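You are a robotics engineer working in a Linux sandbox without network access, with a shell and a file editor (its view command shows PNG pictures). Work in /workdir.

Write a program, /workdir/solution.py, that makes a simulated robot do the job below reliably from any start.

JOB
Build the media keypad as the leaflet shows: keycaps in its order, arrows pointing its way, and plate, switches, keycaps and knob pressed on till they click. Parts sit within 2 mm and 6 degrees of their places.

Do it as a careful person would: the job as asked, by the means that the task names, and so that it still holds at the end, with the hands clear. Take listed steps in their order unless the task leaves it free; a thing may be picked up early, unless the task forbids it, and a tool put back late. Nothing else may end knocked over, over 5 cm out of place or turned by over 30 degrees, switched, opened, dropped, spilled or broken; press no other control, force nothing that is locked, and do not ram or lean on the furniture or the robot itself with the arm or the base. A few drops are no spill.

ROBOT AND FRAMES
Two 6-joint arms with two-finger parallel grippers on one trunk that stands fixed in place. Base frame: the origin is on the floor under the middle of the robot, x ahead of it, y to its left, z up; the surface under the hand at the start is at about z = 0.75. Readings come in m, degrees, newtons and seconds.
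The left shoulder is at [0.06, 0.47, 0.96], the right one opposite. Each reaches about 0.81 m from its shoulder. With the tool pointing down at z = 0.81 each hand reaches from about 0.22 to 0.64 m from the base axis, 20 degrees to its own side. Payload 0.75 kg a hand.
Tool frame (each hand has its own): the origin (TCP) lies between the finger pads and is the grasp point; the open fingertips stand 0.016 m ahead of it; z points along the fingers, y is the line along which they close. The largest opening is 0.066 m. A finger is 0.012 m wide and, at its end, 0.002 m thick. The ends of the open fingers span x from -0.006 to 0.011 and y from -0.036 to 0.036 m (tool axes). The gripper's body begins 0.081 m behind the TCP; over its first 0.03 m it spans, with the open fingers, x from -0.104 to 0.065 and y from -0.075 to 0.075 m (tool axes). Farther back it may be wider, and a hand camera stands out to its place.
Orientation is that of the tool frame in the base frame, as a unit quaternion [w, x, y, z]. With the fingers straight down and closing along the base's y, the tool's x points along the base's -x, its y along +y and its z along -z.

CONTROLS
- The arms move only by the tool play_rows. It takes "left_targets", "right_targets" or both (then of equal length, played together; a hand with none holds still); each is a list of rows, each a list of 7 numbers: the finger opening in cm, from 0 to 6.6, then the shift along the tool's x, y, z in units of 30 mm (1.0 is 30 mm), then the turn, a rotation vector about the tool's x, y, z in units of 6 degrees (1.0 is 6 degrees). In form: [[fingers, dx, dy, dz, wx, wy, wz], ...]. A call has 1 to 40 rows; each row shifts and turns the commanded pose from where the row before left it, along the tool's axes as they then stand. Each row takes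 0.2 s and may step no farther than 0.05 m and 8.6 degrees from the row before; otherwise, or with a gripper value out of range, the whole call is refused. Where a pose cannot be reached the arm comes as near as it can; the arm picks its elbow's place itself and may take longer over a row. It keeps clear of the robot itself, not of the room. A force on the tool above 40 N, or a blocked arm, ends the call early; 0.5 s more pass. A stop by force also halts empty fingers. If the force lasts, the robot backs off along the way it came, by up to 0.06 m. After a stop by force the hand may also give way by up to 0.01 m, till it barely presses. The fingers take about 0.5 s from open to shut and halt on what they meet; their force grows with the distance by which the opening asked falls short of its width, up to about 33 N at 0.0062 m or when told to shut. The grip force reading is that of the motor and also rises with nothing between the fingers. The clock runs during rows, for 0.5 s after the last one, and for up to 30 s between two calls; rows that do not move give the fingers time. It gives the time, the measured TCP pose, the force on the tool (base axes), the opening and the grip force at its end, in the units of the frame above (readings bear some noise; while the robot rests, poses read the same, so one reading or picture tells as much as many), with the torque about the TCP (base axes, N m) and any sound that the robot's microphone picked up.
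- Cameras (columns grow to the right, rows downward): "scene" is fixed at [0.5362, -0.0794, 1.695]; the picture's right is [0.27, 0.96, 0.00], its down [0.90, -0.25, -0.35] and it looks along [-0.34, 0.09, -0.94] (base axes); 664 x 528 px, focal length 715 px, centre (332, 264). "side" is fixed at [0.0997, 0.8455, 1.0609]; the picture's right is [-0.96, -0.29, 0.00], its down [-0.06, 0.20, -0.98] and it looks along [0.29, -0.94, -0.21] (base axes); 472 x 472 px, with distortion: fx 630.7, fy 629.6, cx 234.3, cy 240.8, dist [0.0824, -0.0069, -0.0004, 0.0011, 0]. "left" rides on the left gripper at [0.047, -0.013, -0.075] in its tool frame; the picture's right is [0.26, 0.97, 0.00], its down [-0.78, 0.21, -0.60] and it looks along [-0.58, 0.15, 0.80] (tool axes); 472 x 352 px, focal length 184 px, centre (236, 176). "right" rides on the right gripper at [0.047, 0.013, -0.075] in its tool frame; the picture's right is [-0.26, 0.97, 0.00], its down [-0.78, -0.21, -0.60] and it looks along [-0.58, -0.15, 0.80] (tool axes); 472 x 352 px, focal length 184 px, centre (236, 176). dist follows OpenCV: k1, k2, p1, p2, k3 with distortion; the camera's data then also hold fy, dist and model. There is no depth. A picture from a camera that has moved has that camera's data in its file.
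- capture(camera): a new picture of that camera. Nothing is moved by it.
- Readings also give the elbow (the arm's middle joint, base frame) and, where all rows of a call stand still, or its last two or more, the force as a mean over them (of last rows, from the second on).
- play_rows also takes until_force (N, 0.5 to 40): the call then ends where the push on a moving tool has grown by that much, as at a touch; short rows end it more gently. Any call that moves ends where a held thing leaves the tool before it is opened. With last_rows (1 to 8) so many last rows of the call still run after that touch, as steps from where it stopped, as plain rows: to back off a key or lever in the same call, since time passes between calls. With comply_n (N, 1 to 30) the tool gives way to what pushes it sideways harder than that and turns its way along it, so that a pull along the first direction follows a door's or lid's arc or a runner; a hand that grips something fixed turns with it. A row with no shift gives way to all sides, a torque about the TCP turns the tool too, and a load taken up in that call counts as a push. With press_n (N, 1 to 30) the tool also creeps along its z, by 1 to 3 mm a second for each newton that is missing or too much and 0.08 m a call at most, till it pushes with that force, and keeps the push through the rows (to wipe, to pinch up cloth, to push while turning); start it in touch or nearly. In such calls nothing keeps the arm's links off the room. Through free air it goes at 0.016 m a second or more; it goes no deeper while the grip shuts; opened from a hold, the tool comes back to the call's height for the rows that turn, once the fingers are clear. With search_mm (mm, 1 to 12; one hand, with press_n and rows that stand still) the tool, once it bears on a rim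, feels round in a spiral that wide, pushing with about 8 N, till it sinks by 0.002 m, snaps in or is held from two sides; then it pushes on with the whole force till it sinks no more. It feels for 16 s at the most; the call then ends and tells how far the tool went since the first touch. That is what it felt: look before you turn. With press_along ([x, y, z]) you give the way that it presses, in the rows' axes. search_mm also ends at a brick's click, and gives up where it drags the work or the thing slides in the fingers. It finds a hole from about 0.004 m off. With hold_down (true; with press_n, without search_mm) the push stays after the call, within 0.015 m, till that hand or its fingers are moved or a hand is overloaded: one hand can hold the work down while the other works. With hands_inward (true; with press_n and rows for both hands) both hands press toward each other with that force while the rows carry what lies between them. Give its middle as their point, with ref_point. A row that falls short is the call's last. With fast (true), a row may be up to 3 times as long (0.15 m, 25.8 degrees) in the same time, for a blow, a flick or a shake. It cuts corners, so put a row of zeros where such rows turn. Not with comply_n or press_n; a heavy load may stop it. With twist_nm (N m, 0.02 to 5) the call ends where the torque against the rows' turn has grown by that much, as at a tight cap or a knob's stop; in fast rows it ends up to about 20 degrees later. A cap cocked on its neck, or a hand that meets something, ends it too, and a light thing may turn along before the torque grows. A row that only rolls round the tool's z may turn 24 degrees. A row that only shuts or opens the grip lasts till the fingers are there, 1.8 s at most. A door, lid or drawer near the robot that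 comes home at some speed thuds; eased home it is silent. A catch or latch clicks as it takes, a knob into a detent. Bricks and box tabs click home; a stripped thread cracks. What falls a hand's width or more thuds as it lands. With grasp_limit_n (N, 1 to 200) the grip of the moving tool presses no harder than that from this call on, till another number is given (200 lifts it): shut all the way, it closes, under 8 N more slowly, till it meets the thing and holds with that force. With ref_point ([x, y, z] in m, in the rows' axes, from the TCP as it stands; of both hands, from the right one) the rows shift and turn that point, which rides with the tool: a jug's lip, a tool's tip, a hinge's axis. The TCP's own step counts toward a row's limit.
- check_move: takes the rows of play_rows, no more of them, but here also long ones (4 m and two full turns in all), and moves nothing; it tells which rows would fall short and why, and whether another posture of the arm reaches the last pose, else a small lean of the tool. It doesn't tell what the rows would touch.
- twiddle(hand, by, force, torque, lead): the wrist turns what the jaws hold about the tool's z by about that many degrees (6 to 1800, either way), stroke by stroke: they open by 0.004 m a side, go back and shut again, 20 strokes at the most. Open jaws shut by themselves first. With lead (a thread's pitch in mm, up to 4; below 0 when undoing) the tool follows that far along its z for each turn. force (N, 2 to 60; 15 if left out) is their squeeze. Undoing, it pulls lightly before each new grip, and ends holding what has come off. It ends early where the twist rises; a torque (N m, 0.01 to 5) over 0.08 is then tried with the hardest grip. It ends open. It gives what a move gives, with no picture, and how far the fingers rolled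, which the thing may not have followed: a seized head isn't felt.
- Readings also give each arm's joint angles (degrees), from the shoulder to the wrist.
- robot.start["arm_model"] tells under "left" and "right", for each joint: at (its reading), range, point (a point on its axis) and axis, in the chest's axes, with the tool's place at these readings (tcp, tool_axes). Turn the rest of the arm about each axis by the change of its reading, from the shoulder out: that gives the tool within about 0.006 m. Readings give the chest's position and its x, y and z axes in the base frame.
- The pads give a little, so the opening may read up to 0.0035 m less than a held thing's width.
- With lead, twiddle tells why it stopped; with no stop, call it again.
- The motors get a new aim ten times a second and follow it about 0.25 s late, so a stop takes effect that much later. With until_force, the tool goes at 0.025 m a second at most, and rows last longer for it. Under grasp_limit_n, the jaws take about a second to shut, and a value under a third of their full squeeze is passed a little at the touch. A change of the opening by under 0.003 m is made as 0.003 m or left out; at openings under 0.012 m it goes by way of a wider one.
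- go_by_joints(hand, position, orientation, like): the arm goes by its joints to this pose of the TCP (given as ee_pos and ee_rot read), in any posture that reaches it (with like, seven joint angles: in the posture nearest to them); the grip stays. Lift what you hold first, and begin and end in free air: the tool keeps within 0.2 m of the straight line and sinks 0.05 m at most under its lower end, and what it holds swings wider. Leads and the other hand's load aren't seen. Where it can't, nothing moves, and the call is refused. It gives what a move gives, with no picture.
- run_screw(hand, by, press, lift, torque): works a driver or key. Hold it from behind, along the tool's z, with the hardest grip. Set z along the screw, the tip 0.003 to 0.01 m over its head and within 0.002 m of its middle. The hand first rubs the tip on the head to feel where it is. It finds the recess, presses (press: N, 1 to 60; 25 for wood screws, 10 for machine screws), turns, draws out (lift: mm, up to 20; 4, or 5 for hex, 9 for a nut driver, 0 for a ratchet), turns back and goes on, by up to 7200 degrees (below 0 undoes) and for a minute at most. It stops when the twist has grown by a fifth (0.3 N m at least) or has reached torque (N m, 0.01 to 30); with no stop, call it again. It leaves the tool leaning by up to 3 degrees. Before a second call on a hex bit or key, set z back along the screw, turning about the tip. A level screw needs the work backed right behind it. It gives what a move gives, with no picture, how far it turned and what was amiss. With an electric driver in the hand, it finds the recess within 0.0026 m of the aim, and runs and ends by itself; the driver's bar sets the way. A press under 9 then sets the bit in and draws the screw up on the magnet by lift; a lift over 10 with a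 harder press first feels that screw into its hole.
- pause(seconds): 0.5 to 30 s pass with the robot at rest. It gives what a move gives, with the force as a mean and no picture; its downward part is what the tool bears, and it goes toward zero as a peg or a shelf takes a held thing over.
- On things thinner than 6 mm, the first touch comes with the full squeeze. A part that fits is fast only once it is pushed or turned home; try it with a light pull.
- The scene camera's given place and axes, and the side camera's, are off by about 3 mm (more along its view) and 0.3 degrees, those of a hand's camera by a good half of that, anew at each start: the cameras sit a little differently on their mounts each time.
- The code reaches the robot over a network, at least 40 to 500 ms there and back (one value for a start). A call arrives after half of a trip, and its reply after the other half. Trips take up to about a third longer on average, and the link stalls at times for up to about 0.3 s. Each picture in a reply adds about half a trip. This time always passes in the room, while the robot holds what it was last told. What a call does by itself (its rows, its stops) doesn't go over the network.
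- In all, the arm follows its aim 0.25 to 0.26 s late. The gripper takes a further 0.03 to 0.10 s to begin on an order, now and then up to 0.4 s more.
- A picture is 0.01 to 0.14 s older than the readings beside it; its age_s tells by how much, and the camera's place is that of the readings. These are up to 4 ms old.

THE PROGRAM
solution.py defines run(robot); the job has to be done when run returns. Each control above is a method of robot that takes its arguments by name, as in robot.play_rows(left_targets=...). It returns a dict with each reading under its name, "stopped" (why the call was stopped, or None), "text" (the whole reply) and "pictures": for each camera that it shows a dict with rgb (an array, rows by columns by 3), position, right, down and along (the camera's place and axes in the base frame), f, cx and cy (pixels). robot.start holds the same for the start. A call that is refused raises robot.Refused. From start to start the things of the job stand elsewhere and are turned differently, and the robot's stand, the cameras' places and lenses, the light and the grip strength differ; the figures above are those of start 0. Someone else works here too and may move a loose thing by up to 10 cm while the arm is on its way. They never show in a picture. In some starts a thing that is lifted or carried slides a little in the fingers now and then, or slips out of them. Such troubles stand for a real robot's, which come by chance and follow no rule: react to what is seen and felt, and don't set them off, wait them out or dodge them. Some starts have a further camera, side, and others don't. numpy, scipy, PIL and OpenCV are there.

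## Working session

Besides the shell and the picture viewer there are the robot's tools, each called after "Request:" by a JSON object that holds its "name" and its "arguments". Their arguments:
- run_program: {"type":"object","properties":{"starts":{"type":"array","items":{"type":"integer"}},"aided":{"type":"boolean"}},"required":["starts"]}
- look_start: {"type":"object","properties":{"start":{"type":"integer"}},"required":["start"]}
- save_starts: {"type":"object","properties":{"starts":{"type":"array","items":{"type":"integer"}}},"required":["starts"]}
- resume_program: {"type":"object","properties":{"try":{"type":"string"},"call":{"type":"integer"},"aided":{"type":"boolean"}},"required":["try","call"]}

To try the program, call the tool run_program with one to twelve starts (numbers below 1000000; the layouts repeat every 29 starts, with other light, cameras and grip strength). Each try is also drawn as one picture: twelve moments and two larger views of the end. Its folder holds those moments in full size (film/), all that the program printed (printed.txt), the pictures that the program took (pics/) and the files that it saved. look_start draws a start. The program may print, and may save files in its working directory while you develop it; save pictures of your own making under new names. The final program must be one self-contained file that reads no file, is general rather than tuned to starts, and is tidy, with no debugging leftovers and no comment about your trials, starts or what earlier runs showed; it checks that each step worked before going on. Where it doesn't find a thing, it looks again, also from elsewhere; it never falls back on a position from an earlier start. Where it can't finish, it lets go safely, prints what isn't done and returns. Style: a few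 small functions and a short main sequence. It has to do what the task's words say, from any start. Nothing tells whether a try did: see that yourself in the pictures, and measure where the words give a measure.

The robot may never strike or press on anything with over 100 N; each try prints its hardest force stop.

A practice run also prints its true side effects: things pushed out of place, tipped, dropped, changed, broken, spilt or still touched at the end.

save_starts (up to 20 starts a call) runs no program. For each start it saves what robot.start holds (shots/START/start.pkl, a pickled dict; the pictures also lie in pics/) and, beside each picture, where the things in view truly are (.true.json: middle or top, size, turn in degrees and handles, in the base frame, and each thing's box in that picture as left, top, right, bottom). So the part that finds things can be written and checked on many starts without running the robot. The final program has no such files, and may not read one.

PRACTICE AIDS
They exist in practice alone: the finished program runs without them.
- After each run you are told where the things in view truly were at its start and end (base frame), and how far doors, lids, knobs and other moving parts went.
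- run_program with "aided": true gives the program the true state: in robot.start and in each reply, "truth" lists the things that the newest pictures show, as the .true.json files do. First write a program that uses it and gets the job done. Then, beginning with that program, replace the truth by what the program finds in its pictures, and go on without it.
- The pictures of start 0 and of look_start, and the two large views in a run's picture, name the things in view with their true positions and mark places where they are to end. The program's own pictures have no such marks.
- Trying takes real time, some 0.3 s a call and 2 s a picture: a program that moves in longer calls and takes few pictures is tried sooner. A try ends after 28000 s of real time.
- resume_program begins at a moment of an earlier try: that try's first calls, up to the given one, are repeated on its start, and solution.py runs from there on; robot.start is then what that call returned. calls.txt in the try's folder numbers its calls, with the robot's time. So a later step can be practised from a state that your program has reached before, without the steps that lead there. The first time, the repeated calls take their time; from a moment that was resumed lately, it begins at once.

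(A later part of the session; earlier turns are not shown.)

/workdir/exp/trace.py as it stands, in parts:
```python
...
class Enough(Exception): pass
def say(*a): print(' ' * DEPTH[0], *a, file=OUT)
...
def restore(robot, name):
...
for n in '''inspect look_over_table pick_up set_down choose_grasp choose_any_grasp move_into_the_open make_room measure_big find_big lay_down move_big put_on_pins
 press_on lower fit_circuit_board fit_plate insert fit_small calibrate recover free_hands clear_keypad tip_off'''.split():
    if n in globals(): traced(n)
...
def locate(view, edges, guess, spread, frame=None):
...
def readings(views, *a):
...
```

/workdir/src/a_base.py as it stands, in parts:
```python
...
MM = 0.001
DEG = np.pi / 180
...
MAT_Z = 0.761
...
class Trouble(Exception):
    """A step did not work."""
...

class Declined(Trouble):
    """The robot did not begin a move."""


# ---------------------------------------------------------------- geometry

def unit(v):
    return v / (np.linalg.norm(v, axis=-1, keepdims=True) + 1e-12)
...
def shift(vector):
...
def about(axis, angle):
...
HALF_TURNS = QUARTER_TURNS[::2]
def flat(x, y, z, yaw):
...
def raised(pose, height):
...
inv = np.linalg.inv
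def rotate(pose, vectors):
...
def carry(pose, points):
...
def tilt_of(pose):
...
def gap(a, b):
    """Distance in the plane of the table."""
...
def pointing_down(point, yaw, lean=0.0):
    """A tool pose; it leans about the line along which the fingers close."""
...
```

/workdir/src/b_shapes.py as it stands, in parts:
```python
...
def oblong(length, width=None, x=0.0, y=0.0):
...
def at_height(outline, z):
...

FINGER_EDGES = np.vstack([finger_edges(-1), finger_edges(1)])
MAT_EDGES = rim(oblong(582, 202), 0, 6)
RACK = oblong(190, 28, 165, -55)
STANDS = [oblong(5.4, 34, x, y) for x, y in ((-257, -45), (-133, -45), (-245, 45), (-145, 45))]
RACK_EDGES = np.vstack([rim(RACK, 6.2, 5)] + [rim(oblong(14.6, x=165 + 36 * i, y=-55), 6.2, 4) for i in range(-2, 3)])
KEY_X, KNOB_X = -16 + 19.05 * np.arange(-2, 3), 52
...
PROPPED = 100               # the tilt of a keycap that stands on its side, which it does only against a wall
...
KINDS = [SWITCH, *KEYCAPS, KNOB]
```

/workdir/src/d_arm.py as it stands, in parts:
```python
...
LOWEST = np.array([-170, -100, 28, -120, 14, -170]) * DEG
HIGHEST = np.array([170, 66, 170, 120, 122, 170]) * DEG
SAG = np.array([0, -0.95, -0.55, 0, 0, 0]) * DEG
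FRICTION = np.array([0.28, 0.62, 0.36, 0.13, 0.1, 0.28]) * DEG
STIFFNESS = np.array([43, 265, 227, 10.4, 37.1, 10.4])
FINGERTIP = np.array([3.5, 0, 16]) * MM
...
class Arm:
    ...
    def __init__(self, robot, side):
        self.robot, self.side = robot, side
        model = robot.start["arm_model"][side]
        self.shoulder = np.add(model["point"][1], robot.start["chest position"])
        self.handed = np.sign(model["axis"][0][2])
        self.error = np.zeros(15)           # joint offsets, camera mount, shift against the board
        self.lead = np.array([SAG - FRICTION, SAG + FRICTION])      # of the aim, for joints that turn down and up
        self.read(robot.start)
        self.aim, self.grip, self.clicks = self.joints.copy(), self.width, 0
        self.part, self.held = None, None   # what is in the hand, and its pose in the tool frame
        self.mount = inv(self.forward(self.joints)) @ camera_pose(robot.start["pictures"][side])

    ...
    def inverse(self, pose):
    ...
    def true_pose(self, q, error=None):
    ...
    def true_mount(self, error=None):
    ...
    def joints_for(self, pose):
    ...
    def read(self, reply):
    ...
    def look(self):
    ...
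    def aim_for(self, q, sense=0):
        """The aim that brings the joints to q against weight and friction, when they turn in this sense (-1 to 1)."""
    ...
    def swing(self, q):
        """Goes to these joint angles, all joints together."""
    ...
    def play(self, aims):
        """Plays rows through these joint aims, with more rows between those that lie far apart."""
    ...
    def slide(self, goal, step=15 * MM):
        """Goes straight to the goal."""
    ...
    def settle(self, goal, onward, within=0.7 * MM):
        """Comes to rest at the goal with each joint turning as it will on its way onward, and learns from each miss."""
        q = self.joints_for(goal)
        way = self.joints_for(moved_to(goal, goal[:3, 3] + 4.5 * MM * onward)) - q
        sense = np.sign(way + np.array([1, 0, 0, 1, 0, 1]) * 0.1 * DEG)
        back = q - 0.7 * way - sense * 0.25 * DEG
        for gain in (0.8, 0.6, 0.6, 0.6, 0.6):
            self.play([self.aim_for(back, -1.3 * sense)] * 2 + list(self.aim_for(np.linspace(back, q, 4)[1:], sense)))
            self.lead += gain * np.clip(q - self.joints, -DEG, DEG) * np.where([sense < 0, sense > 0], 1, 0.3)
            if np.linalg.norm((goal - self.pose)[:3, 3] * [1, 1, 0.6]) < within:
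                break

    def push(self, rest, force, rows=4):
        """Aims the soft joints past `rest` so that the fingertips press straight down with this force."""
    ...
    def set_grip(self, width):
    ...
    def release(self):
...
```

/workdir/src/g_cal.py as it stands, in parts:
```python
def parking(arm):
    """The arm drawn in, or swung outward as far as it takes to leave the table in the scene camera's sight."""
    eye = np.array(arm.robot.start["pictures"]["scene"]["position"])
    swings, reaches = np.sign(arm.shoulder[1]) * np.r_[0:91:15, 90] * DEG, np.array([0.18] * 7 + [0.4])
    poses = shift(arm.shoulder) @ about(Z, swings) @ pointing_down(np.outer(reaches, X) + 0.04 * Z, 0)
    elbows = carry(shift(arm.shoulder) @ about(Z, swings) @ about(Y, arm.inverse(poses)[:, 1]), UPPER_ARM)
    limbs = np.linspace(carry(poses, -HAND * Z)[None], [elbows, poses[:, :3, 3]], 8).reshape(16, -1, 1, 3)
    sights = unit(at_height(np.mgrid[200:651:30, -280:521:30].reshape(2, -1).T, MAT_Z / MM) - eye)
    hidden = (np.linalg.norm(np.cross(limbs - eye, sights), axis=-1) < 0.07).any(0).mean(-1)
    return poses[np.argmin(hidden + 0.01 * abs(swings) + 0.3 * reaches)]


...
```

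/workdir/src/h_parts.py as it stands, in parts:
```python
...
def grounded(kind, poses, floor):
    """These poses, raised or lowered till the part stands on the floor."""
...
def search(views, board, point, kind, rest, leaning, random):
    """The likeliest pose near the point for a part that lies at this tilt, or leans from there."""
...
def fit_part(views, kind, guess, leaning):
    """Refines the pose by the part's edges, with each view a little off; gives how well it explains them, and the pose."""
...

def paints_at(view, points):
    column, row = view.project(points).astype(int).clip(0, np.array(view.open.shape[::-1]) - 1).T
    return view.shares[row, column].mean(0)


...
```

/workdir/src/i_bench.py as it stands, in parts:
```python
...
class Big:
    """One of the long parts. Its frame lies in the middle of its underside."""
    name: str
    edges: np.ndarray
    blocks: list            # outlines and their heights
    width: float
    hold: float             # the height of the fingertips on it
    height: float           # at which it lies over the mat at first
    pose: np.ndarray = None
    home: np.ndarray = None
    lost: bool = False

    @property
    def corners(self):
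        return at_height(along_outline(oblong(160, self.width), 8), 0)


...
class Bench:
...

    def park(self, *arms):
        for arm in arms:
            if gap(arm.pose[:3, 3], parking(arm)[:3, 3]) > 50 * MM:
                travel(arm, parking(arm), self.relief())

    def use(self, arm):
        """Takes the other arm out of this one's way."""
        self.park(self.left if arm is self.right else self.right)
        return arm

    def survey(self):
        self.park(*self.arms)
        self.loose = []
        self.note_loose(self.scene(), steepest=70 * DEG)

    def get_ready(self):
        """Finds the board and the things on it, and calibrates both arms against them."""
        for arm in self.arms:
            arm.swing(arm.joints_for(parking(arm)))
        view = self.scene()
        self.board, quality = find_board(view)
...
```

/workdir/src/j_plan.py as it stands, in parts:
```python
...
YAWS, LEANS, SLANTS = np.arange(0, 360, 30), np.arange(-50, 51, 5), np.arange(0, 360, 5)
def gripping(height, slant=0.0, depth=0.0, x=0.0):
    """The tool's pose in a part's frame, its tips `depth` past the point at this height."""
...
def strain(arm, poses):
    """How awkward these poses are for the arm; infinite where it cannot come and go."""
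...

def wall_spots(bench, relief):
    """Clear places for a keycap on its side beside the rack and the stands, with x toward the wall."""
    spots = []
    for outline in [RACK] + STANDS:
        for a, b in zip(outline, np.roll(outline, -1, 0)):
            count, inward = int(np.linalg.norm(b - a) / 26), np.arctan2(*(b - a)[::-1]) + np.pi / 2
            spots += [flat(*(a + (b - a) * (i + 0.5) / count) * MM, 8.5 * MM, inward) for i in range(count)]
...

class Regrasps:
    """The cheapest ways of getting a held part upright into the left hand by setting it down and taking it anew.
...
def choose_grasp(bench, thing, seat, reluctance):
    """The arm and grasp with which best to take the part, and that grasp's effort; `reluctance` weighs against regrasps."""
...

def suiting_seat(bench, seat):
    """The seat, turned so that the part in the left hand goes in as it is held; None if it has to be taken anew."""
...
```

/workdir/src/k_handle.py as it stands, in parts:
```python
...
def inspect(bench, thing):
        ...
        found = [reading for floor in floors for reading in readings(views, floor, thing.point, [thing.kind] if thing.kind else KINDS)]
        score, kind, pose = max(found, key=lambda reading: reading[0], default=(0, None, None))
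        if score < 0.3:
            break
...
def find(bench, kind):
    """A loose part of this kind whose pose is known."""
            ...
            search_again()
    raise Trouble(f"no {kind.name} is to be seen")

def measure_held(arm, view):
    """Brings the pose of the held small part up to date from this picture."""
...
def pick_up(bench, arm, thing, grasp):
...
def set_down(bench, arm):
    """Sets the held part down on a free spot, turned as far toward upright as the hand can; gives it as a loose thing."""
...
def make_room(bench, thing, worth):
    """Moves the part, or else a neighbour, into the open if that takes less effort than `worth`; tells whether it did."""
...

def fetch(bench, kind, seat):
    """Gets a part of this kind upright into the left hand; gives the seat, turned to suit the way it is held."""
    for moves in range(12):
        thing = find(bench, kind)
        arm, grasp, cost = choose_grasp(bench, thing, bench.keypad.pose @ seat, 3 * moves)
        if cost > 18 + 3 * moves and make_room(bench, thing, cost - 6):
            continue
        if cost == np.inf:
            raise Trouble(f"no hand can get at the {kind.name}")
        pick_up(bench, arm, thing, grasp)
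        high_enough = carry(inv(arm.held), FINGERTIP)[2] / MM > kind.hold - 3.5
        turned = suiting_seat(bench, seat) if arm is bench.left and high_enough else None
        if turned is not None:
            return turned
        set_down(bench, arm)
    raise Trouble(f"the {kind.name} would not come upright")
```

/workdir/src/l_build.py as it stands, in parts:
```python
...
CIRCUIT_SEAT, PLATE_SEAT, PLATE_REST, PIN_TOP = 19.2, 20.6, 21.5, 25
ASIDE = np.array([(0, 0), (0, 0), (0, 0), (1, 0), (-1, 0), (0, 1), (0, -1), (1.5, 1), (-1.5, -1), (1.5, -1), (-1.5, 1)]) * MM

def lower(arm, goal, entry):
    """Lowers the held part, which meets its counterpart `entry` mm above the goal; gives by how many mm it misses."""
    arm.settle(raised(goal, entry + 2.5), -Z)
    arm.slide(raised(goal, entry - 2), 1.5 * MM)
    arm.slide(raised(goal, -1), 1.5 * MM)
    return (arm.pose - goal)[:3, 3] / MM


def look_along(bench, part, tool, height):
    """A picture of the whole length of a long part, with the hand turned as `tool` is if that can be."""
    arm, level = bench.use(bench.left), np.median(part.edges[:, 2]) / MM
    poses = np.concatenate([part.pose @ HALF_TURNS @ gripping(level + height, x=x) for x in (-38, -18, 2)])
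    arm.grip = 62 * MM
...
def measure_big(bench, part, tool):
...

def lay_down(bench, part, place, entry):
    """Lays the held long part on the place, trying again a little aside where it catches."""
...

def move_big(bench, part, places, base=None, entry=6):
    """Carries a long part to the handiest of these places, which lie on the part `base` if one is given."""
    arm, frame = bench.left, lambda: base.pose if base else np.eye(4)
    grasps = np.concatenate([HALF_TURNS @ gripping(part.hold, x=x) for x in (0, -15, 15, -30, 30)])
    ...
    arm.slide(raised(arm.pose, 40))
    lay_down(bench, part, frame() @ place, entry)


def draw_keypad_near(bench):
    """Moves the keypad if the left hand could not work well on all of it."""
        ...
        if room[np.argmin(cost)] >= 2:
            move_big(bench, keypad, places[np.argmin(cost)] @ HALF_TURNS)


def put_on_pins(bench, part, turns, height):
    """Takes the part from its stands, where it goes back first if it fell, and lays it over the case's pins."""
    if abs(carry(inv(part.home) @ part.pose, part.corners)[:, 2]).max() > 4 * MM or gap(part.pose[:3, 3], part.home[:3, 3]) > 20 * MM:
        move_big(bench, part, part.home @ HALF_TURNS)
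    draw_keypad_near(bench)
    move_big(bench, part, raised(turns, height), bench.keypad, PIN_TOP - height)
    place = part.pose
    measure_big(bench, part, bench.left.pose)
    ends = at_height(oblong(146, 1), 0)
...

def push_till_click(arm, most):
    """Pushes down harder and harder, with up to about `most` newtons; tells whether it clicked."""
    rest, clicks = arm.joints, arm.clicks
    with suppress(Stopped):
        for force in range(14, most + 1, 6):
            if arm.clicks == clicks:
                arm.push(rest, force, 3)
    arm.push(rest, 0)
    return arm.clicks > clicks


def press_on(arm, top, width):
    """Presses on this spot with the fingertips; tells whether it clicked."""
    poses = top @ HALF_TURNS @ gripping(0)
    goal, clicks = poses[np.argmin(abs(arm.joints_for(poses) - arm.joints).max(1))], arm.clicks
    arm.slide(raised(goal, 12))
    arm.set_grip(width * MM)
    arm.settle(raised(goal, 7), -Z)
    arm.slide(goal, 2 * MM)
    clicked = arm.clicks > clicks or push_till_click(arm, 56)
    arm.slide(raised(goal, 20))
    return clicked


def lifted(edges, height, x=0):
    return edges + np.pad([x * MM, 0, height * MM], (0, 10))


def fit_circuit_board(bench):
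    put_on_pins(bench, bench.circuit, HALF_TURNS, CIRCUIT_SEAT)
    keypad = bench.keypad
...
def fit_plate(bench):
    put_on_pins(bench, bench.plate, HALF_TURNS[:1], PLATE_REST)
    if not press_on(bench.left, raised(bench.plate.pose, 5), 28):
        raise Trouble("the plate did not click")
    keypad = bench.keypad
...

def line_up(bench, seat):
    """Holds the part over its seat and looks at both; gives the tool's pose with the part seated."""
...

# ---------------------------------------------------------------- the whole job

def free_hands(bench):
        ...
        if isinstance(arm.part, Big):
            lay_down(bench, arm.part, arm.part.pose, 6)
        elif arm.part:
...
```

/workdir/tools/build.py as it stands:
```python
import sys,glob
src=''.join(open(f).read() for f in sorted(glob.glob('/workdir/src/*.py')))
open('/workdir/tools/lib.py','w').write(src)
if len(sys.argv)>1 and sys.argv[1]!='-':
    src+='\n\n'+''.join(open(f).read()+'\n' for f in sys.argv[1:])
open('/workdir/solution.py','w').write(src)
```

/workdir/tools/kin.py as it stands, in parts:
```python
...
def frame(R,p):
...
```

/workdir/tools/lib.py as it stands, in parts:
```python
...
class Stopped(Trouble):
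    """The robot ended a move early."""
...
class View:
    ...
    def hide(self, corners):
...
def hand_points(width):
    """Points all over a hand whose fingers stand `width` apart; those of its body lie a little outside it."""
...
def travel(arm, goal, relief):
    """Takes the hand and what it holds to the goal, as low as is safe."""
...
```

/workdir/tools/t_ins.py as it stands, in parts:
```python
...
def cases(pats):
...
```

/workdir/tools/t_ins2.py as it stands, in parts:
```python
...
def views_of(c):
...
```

View /workdir/tmp/a.png

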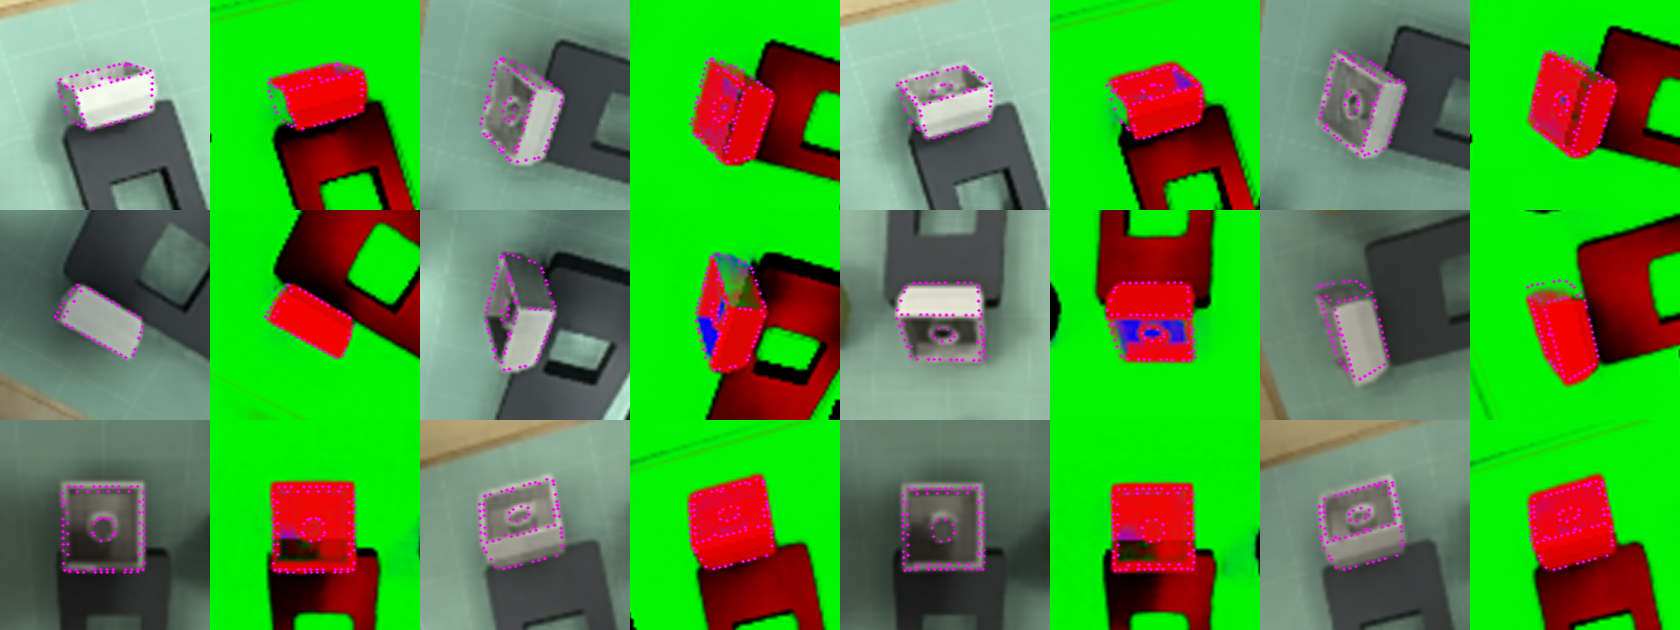

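```bash
cd /workdir && grep -ho "heard: [a-z, ]*" runs/04*/out.txt | sort | uniq -c; cat > tools/ed.py <<'E'
def sub(f, a, b):
    s = open('/workdir/src/' + f).read(); assert s.count(a) == 1, (f, a, s.count(a)); open('/workdir/src/' + f, 'w').write(s.replace(a, b))
def between(f, a, b, new):
    s = open('/workdir/src/' + f).read(); i = s.index(a); j = s.index(b, i) if b else len(s); open('/workdir/src/' + f, 'w').write(s[:i] + new + s[j:])
E
cd tools && python3 - <<'E'
from ed import *
sub('a_base.py', '''class Declined(Trouble):
    """The robot did not begin a move."""
''', '''class Declined(Trouble):
    """The robot did not begin a move."""


class Missing(Trouble):
    """A part is nowhere on the table."""
''')
sub('d_arm.py', '''STIFFNESS =''', '''USUAL_LEAD = np.array([SAG - FRICTION, SAG + FRICTION])     # of the aim, for joints that turn down and up
STIFFNESS =''')
sub('d_arm.py', '''        self.lead = np.array([SAG - FRICTION, SAG + FRICTION])      # of the aim, for joints that turn down and up
''', '''        self.lead = USUAL_LEAD
''')
sub('d_arm.py', '''            self.lead += gain * np.clip(q - self.joints, -DEG, DEG) * np.where([sense < 0, sense > 0], 1, 0.3)
''', '''            lead = self.lead + gain * np.clip(q - self.joints, -DEG, DEG) * np.where([sense < 0, sense > 0], 1, 0.3)
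            self.lead = np.clip(lead, USUAL_LEAD - 1.5 * DEG, USUAL_LEAD + 1.5 * DEG)
''')
sub('g_cal.py', '''    """The arm drawn in, or swung outward as far as it takes to leave the table in the scene camera's sight."""''',
 '''    """The joints with the arm drawn in, and then swung outward as far as it takes to clear the scene camera's sight."""''')
sub('g_cal.py', '''    return poses[np.argmin(hidden + 0.01 * abs(swings) + 0.3 * reaches)]''', '''    return arm.inverse(poses[[0, np.argmin(hidden + 0.01 * abs(swings) + 0.3 * reaches)]])''')
between('i_bench.py', '    def park(self', '    def survey', '''    def park(self, *arms):
        for arm in arms:
            drawn_in, aside = parking(arm)
            if not np.allclose(arm.joints, aside, atol=4 * DEG):
                travel(arm, arm.true_pose(drawn_in), self.relief())
                arm.swing(aside)

    def use(self, arm):
        """Takes the other arm out of this one's way, and this one back from its side."""
        self.park(self.left if arm is self.right else self.right)
        drawn_in, aside = parking(arm)
        if np.allclose(arm.joints, aside, atol=4 * DEG):
            arm.swing(drawn_in)
        return arm

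''')
sub('i_bench.py', '''            arm.swing(arm.joints_for(parking(arm)))
''', '''            for joints in parking(arm):
                arm.swing(joints)
''')
sub('i_bench.py', '''    lost: bool = False
''', '''    lost: bool = False      # whether it may no longer lie at its pose
    littered: bool = False  # whether a small part may have fallen on it
''')
# walls
between('j_plan.py', 'def wall_spots', 'class Regrasps', '''def wall_spots(bench, relief):
    spots = bench.board @ WALL_SPOTS
    return spots[relief.room(carry(spots, at_height(np.mgrid[-16:1:4, -12:13:4].reshape(2, -1).T, -7))) >= 2]


''')
sub('b_shapes.py', '''FINGER_EDGES = np.vstack(''', '''def spots_along(outline):
    """Places for a keycap that stands on its side against this outline, with x toward it."""
    for a, b in zip(outline, np.roll(outline, -1, 0)):
        count, inward = int(np.linalg.norm(b - a) / 26), np.arctan2(*(b - a)[::-1]) + np.pi / 2
        for i in range(count):
            yield flat(*(a + (b - a) * (i + 0.5) / count) * MM, 8.5 * MM, inward) @ shift(-4.5 * MM * X)


FINGER_EDGES = np.vstack(''')
sub('b_shapes.py', '''RACK_EDGES =''', '''WALL_SPOTS = np.array([spot for outline in [RACK] + STANDS for spot in spots_along(outline)])
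RACK_EDGES =''')
sub('h_parts.py', '''def paints_at(view, points):''', '''def propped_readings(views, board, point, kind):
    """Like `readings`, for a keycap that leans on the rack or on a stand."""
    found, spots = [], [spot for spot in board @ WALL_SPOTS if gap(spot[:3, 3], point) < 10 * MM]
    for spot, tilt, back in itertools.product(spots, (100, 115, 130, 145), (0, 2.5)):
        guess = spot @ shift(-back * MM * X) @ about(Y, tilt * DEG) @ shift(-kind.middle * MM * Z)
        score, pose = fit_part(views, kind, grounded(kind, guess, MAT_Z), True)
        found.append((score + 0.14, kind, grounded(kind, pose, MAT_Z)))
    return found


def paints_at(view, points):''')
sub('k_handle.py', '''        score, kind, pose = max(found, key=lambda reading: reading[0], default=(0, None, None))
''', '''        for kind in {kind for _, kind, _ in found if PROPPED in kind.rests}:
            found += propped_readings(views, bench.board, thing.point, kind)
        score, kind, pose = max(found, key=lambda reading: reading[0], default=(0, None, None))
''')
sub('k_handle.py', 'raise Trouble(f"no {kind.name} is to be seen")', 'raise Missing(f"no {kind.name} is to be seen")')
# seats
between('j_plan.py', 'def suiting_seat', None, '''def seated_tools(bench, seat):
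    """The poses at which the left hand, with its fingers across the keypad, has the part that it holds in the seat."""
    arm = bench.left
    tools = seat @ about(Z, np.linspace(0, 2 * np.pi, arm.part.turns, endpoint=False)) @ inv(arm.held)
    across = abs(tools[:, 1, 1])
    return bench.keypad.pose @ tools[(across > max(0.95, across.max() - 1e-3)) & (tools[:, 2, 2] < -0.95)]


''')
between('k_handle.py', 'def fetch', None, '''def fetch(bench, kind, seat):
    """Gets a part of this kind upright into the left hand; gives the tool's pose that would seat it."""
    for moves in range(12):
        thing = find(bench, kind)
        arm, grasp, cost = choose_grasp(bench, thing, bench.keypad.pose @ seat, 3 * moves)
        if cost > 18 + 3 * moves and make_room(bench, thing, cost - 6):
            continue
        if cost == np.inf:
            raise Trouble(f"no hand can get at the {kind.name}")
        pick_up(bench, arm, thing, grasp)
        if arm is bench.left and carry(inv(arm.held), FINGERTIP)[2] / MM > kind.hold - 3.5:
            tools = [tool for tool in seated_tools(bench, seat) if strain(arm, tool) < np.inf]
            if tools:
                return min(tools, key=lambda tool: strain(arm, tool))
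        set_down(bench, arm)
    raise Trouble(f"the {kind.name} would not come upright")


''')
between('l_build.py', 'def lower', 'def look_along', '''def lower(arm, goal, entry):
    """Lowers the held part, which meets its counterpart `entry` mm above the goal; gives by how many mm it misses."""
    arm.settle(raised(goal, entry + 2.5), -Z)
    for height in np.linspace(entry - 2, -1, 2 if entry < 8 else 4):
        arm.slide(raised(goal, height), 1.5 * MM)
        miss = (arm.pose - goal)[:3, 3] / MM
        if miss[2] > height + 5:
            break
    return miss


''')
sub('l_build.py', '''def move_big(bench, part, places, base=None, entry=6):
    """Carries a long part to the handiest of these places, which lie on the part `base` if one is given."""
''', '''def take_big(bench, part, places, base=None):
    """Lifts a long part for the handiest of these places, which lie on the part `base` if one is given; gives that place."""
''')
sub('l_build.py', '''    lay_down(bench, part, frame() @ place, entry)
''', '''    return frame() @ place
''')
sub('l_build.py', 'def lay_down(bench, part, place, entry):', 'def lay_down(bench, part, place, entry=6):')
sub('l_build.py', '''            move_big(bench, keypad, places[np.argmin(cost)] @ HALF_TURNS)
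''', '''            lay_down(bench, keypad, take_big(bench, keypad, places[np.argmin(cost)] @ HALF_TURNS))


def tip_off(bench):
    """Tilts the keypad over the mat and turns it round, so that whatever lies loose on it slides off."""
    arm, keypad = bench.left, bench.keypad
    place = take_big(bench, keypad, keypad.pose[None])
    spots = carry(bench.board, at_height(np.c_[-200:151:25] * [1, 0], 125))
    q = arm.joints_for(shift(spots)[:, None] @ about(Z, YAWS * DEG) @ pointing_down(0 * Z, 0, 70 * DEG))
    sweeps = np.linspace(q * [1, 1, 1, 1, 1, 0] - 150 * DEG * np.eye(6)[5], q * [1, 1, 1, 1, 1, 0] + 150 * DEG * np.eye(6)[5], 9)
    relief, points = bench.relief(without=keypad), np.vstack([hand_points(arm.width), carry(arm.held, keypad.corners)])
    room = relief.room(carry(raised(arm.true_pose(sweeps), -10), points)).min(0)
    slack = np.minimum(q - LOWEST, HIGHEST - q)[..., :5].min(-1)
    apart = gap(spots[:, None], carry(place, keypad.corners)).min(1, keepdims=True)
    worth = np.where((room >= 5) & (slack > 0), np.minimum(apart, 0.12) + np.minimum(slack, 15 * DEG) / 20, -np.inf)
    if worth.max() > 0:
        sweep = sweeps[:, *np.unravel_index(np.argmax(worth), worth.shape)]
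        travel(arm, raised(shift(arm.true_pose(sweep[4])[:3, 3] - arm.pose[:3, 3]) @ arm.pose, -50), relief)
        travel(arm, arm.true_pose(sweep[4]), relief)
        arm.play(arm.aim_for(sweep[[0, -1, 4]]))
    lay_down(bench, keypad, place)
    keypad.littered = False
    bench.survey()
''')
sub('l_build.py', '''        move_big(bench, part, part.home @ HALF_TURNS)
''', '''        lay_down(bench, part, take_big(bench, part, part.home @ HALF_TURNS))
''')
sub('l_build.py', '''    move_big(bench, part, raised(turns, height), bench.keypad, PIN_TOP - height)
    place = part.pose
''', '''    place = take_big(bench, part, raised(turns, height), bench.keypad)
    lay_down(bench, part, place, PIN_TOP - height)
''')
between('l_build.py', 'def push_till_click', 'def lifted', '''def push_till_click(arm, most):
    """Pushes down harder and harder till it clicks, with up to about `most` newtons."""
    rest, clicks = arm.joints, arm.clicks
    with suppress(Stopped):
        for force in range(14, most + 1, 6):
            if arm.clicks == clicks:
                arm.push(rest, force, 3)
    arm.push(rest, 0)


def hover(arm, top, width):
    """Holds the fingertips, this far apart, over a spot; gives the tool's pose at which they touch it."""
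    poses = top @ HALF_TURNS @ gripping(0)
    goal = poses[np.argmin(abs(arm.joints_for(poses) - arm.joints).max(1))]
    arm.slide(raised(goal, 14))
    arm.set_grip(width * MM)
    return goal


def press_on(arm, top, width):
    """Presses on this spot with the fingertips till it clicks."""
    goal, clicks = hover(arm, top, width), arm.clicks
    arm.settle(raised(goal, 7), -Z)
    arm.slide(goal, 2 * MM)
    if arm.clicks == clicks:
        push_till_click(arm, 56)
    arm.slide(raised(goal, 20))


''')
sub('l_build.py', '''    put_on_pins(bench, bench.plate, HALF_TURNS[:1], PLATE_REST)
    if not press_on(bench.left, raised(bench.plate.pose, 5), 28):
''', '''    clicks = bench.left.clicks
    put_on_pins(bench, bench.plate, HALF_TURNS[:1], PLATE_REST)
    press_on(bench.left, raised(bench.plate.pose, 5), 28)
    if bench.left.clicks == clicks:
''')
between('l_build.py', 'def line_up', '# ---------------------------------------------------------------- the whole job', '''def line_up(bench, seat, goal):
    """Holds the part over its seat and looks at both; gives a better goal for the tool."""
    arm, keypad = bench.left, bench.keypad
    arm.slide(raised(goal, arm.part.entry + 6))
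    view = arm.look()
    measure_held(arm, view)
    view.hide(carry(inv(arm.true_mount()) @ arm.held, arm.part.corners))
    pose, quality = locate(view, keypad.edges, keypad.pose, (2, 2, 0.5, 0.4, 0.4, 1), keypad.pose @ seat)
    if quality < 0.25:
        keypad.lost = True
        raise Trouble("the keypad is no longer where it was")
    keypad.pose = pose
    for tool in seated_tools(bench, seat):
        if tool[:3, 0] @ goal[:3, 0] > 0.8:
            return tool
    raise Trouble(f"the {arm.part.name} has turned in the fingers")


def insert(bench, seat, goal):
    """Pushes the held part into its seat till it clicks, trying again a little aside where it catches."""
    arm, keypad, kind, at_first = bench.left, bench.keypad, bench.left.part, bench.left.clicks
    travel(arm, raised(goal, kind.entry + 20), bench.relief(without=keypad))
    for aside in ASIDE:
        goal, clicks = line_up(bench, seat, goal), arm.clicks
        *beside, above = lower(arm, shift(rotate(keypad.pose, np.r_[aside, 0])) @ goal, kind.entry)
        if above < 3 and np.hypot(*beside) < 2 or arm.clicks > clicks:
            break
    else:
        raise Trouble(f"the {kind.name} would not go in")
    if arm.clicks == clicks:
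        push_till_click(arm, 32)
    arm.release()
    arm.slide(raised(goal, 22))
    if arm.clicks == clicks:
        press_on(arm, raised(keypad.pose @ seat, kind.top), kind.width - 10)
    if arm.clicks == at_first:
        raise Trouble(f"the {kind.name} did not click")


def put_right(bench, kind, seat):
    """Clears the keypad of loose parts. If one has stayed in the seat, presses it home; tells whether one has."""
    arm, keypad = bench.left, bench.keypad
    tip_off(bench)
    measure_big(bench, keypad, keypad.pose @ gripping(0))
    top = raised(keypad.pose @ seat, kind.top)
    goal, clicks = hover(arm, top, kind.width - 10), arm.clicks
    height = lower(arm, raised(goal, -5.5), 10)[2] - 5.5
    if height < -4:
        arm.slide(raised(goal, 20))
        return False
    press_on(arm, top, kind.width - 10)
    if arm.clicks == clicks and height > 1.5:
        raise Trouble(f"something sticks in the seat of the {kind.name}")
    return True


def fit_small(bench, kind, x):
    keypad, seat = bench.keypad, shift(np.array([x, 0, kind.seat]) * MM)
    try:
        draw_keypad_near(bench)
        if not (keypad.littered and put_right(bench, kind, seat)):
            insert(bench, seat, fetch(bench, kind, seat))
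    except Trouble as trouble:
        above = min(gap(arm.pose[:3, 3], carry(keypad.pose, keypad.corners)).min() for arm in bench.arms) < 45 * MM
        keypad.littered |= isinstance(trouble, Missing) or above and not keypad.lost
        raise
    own = lifted(kind.edges, kind.seat, x)
    covered = (abs(keypad.edges[:, :2] / MM - [x, 0]) < kind.width / 2 + 0.5).all(1)
    keypad.edges = np.vstack([keypad.edges[~covered], own[own[:, 2] > (PLATE_SEAT + 5.1) * MM]])
    keypad.blocks.append((oblong(kind.width, x=x), kind.seat + kind.corners[:, 2].max() / MM))


''')
sub('l_build.py', 'lay_down(bench, arm.part, arm.part.pose, 6)', 'lay_down(bench, arm.part, arm.part.pose)')
s = open('../exp/trace.py').read()
s = s.replace('clear_keypad tip_off', 'put_right tip_off take_big turn_over')
open('../exp/trace.py', 'w').write(s)
s = open('t_low.py').read().replace('move_big', 'take_big'); open('t_low.py', 'w').write(s)
E
python3 build.py ../exp/trace.py; python3 --version; cat > t_ins3.py <<'E'
from t_ins2 import *
from multiprocessing import Pool
C=[c for c in cases(sys.argv[1:]) if 'keycap' in c['true']['name'] and c['read'][0]!='None']
def one(i):
    c=C[i]; b=restore(c['d'][14:]+'/ck%s.pkl'%c['ck'])
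    if gap((b.board@WALL_SPOTS)[:,:3,3],c['point']).min()>.01: return None
    b,V=views_of(c); kind=[k for k in KINDS if k.name==c['read'][0]][0]
    R=readings(V,b.board,c['point'],[kind]); Q=propped_readings(V,b.board,c['point'],kind); m=lambda R:max(R,key=lambda r:r[0])
    best=m(R+Q)
    return '%s %s %s true T%d: plain %.2f T%d, propped %.2f T%d %s'%(c['d'][14:],c['call'],kind.name[:3],c['true']['tilt'],m(R)[0],tilt_of(m(R)[2])/DEG,m(Q)[0],tilt_of(m(Q)[2])/DEG,'' if abs(tilt_of(best[2])/DEG-c['true']['tilt'])<12 else 'WRONG')
L=[l for l in Pool(2).imap(one,range(len(C))) if l]
print(len(L)); print('\n'.join(l for l in L if 'WRONG' in l or 'T180:' in l or 'T0:' in l))
E
python3 t_ins3.py 041 044
```

```text
    207 heard: snap
      2 heard: thud
Python 3.13.15
38
041_start10 741 whi true T180: plain 1.06 T179, propped 0.60 T144 
041_start14 551 gre true T0: plain 1.28 T0, propped 0.40 T112 
044_start18 677 whi true T150: plain 0.86 T179, propped 0.86 T142 WRONG
044_start18 896 whi true T180: plain 0.82 T179, propped 0.42 T96 
044_start18 980 whi true T180: plain 0.79 T178, propped 0.57 T150 
044_start18 1062 red true T0: plain 1.26 T0, propped 0.33 T129 
```

```bash
cd /workdir && sed -i 's/score + 0.14, kind/score + 0.19, kind/' src/h_parts.py && cat > exp/drop.py <<'E'
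import os, re
START = int(re.search(r'start(\d+)', os.getcwd())[1]); RNG = np.random.default_rng(START); COUNT = {}
travel_ = travel
def travel(arm, goal, relief):
    who = sys._getframe(1).f_code.co_name; name = arm.part and arm.part.name
    if who in ('insert', 'lay_down') and name:
        COUNT[name] = COUNT.get(name, 0) + 1
        if DROPS.get(name) == COUNT[name]:
            if who == 'insert':
                travel_(arm, goal @ shift([RNG.uniform(-25, 25) * MM * (RNG.random() < .7), RNG.normal() * 5 * MM, 0]), relief)
                arm.slide(raised(arm.pose, -RNG.uniform(0, 14)))
            else:
                arm.play([arm.aim_for(arm.joints + RNG.uniform(.3, 1) * (arm.joints_for(goal) - arm.joints))])
            arm.grip = arm.width + 10 * MM; arm.play([arm.aim] * 2); say('DROPPED', name)
            raise Stopped('dropped ' + name)
    travel_(arm, goal, relief)
E
cat > exp/e21.py <<'E'
DROPS = {'circuit board': 1, 'plate': 1} if START % 3 else {'plate': 1}
def fit_small(*a): raise Enough('done')
STATE['most'] = 7
E
python3 tools/build.py exp/trace.py exp/drop.py exp/e21.py
```

```text
(no output)
```

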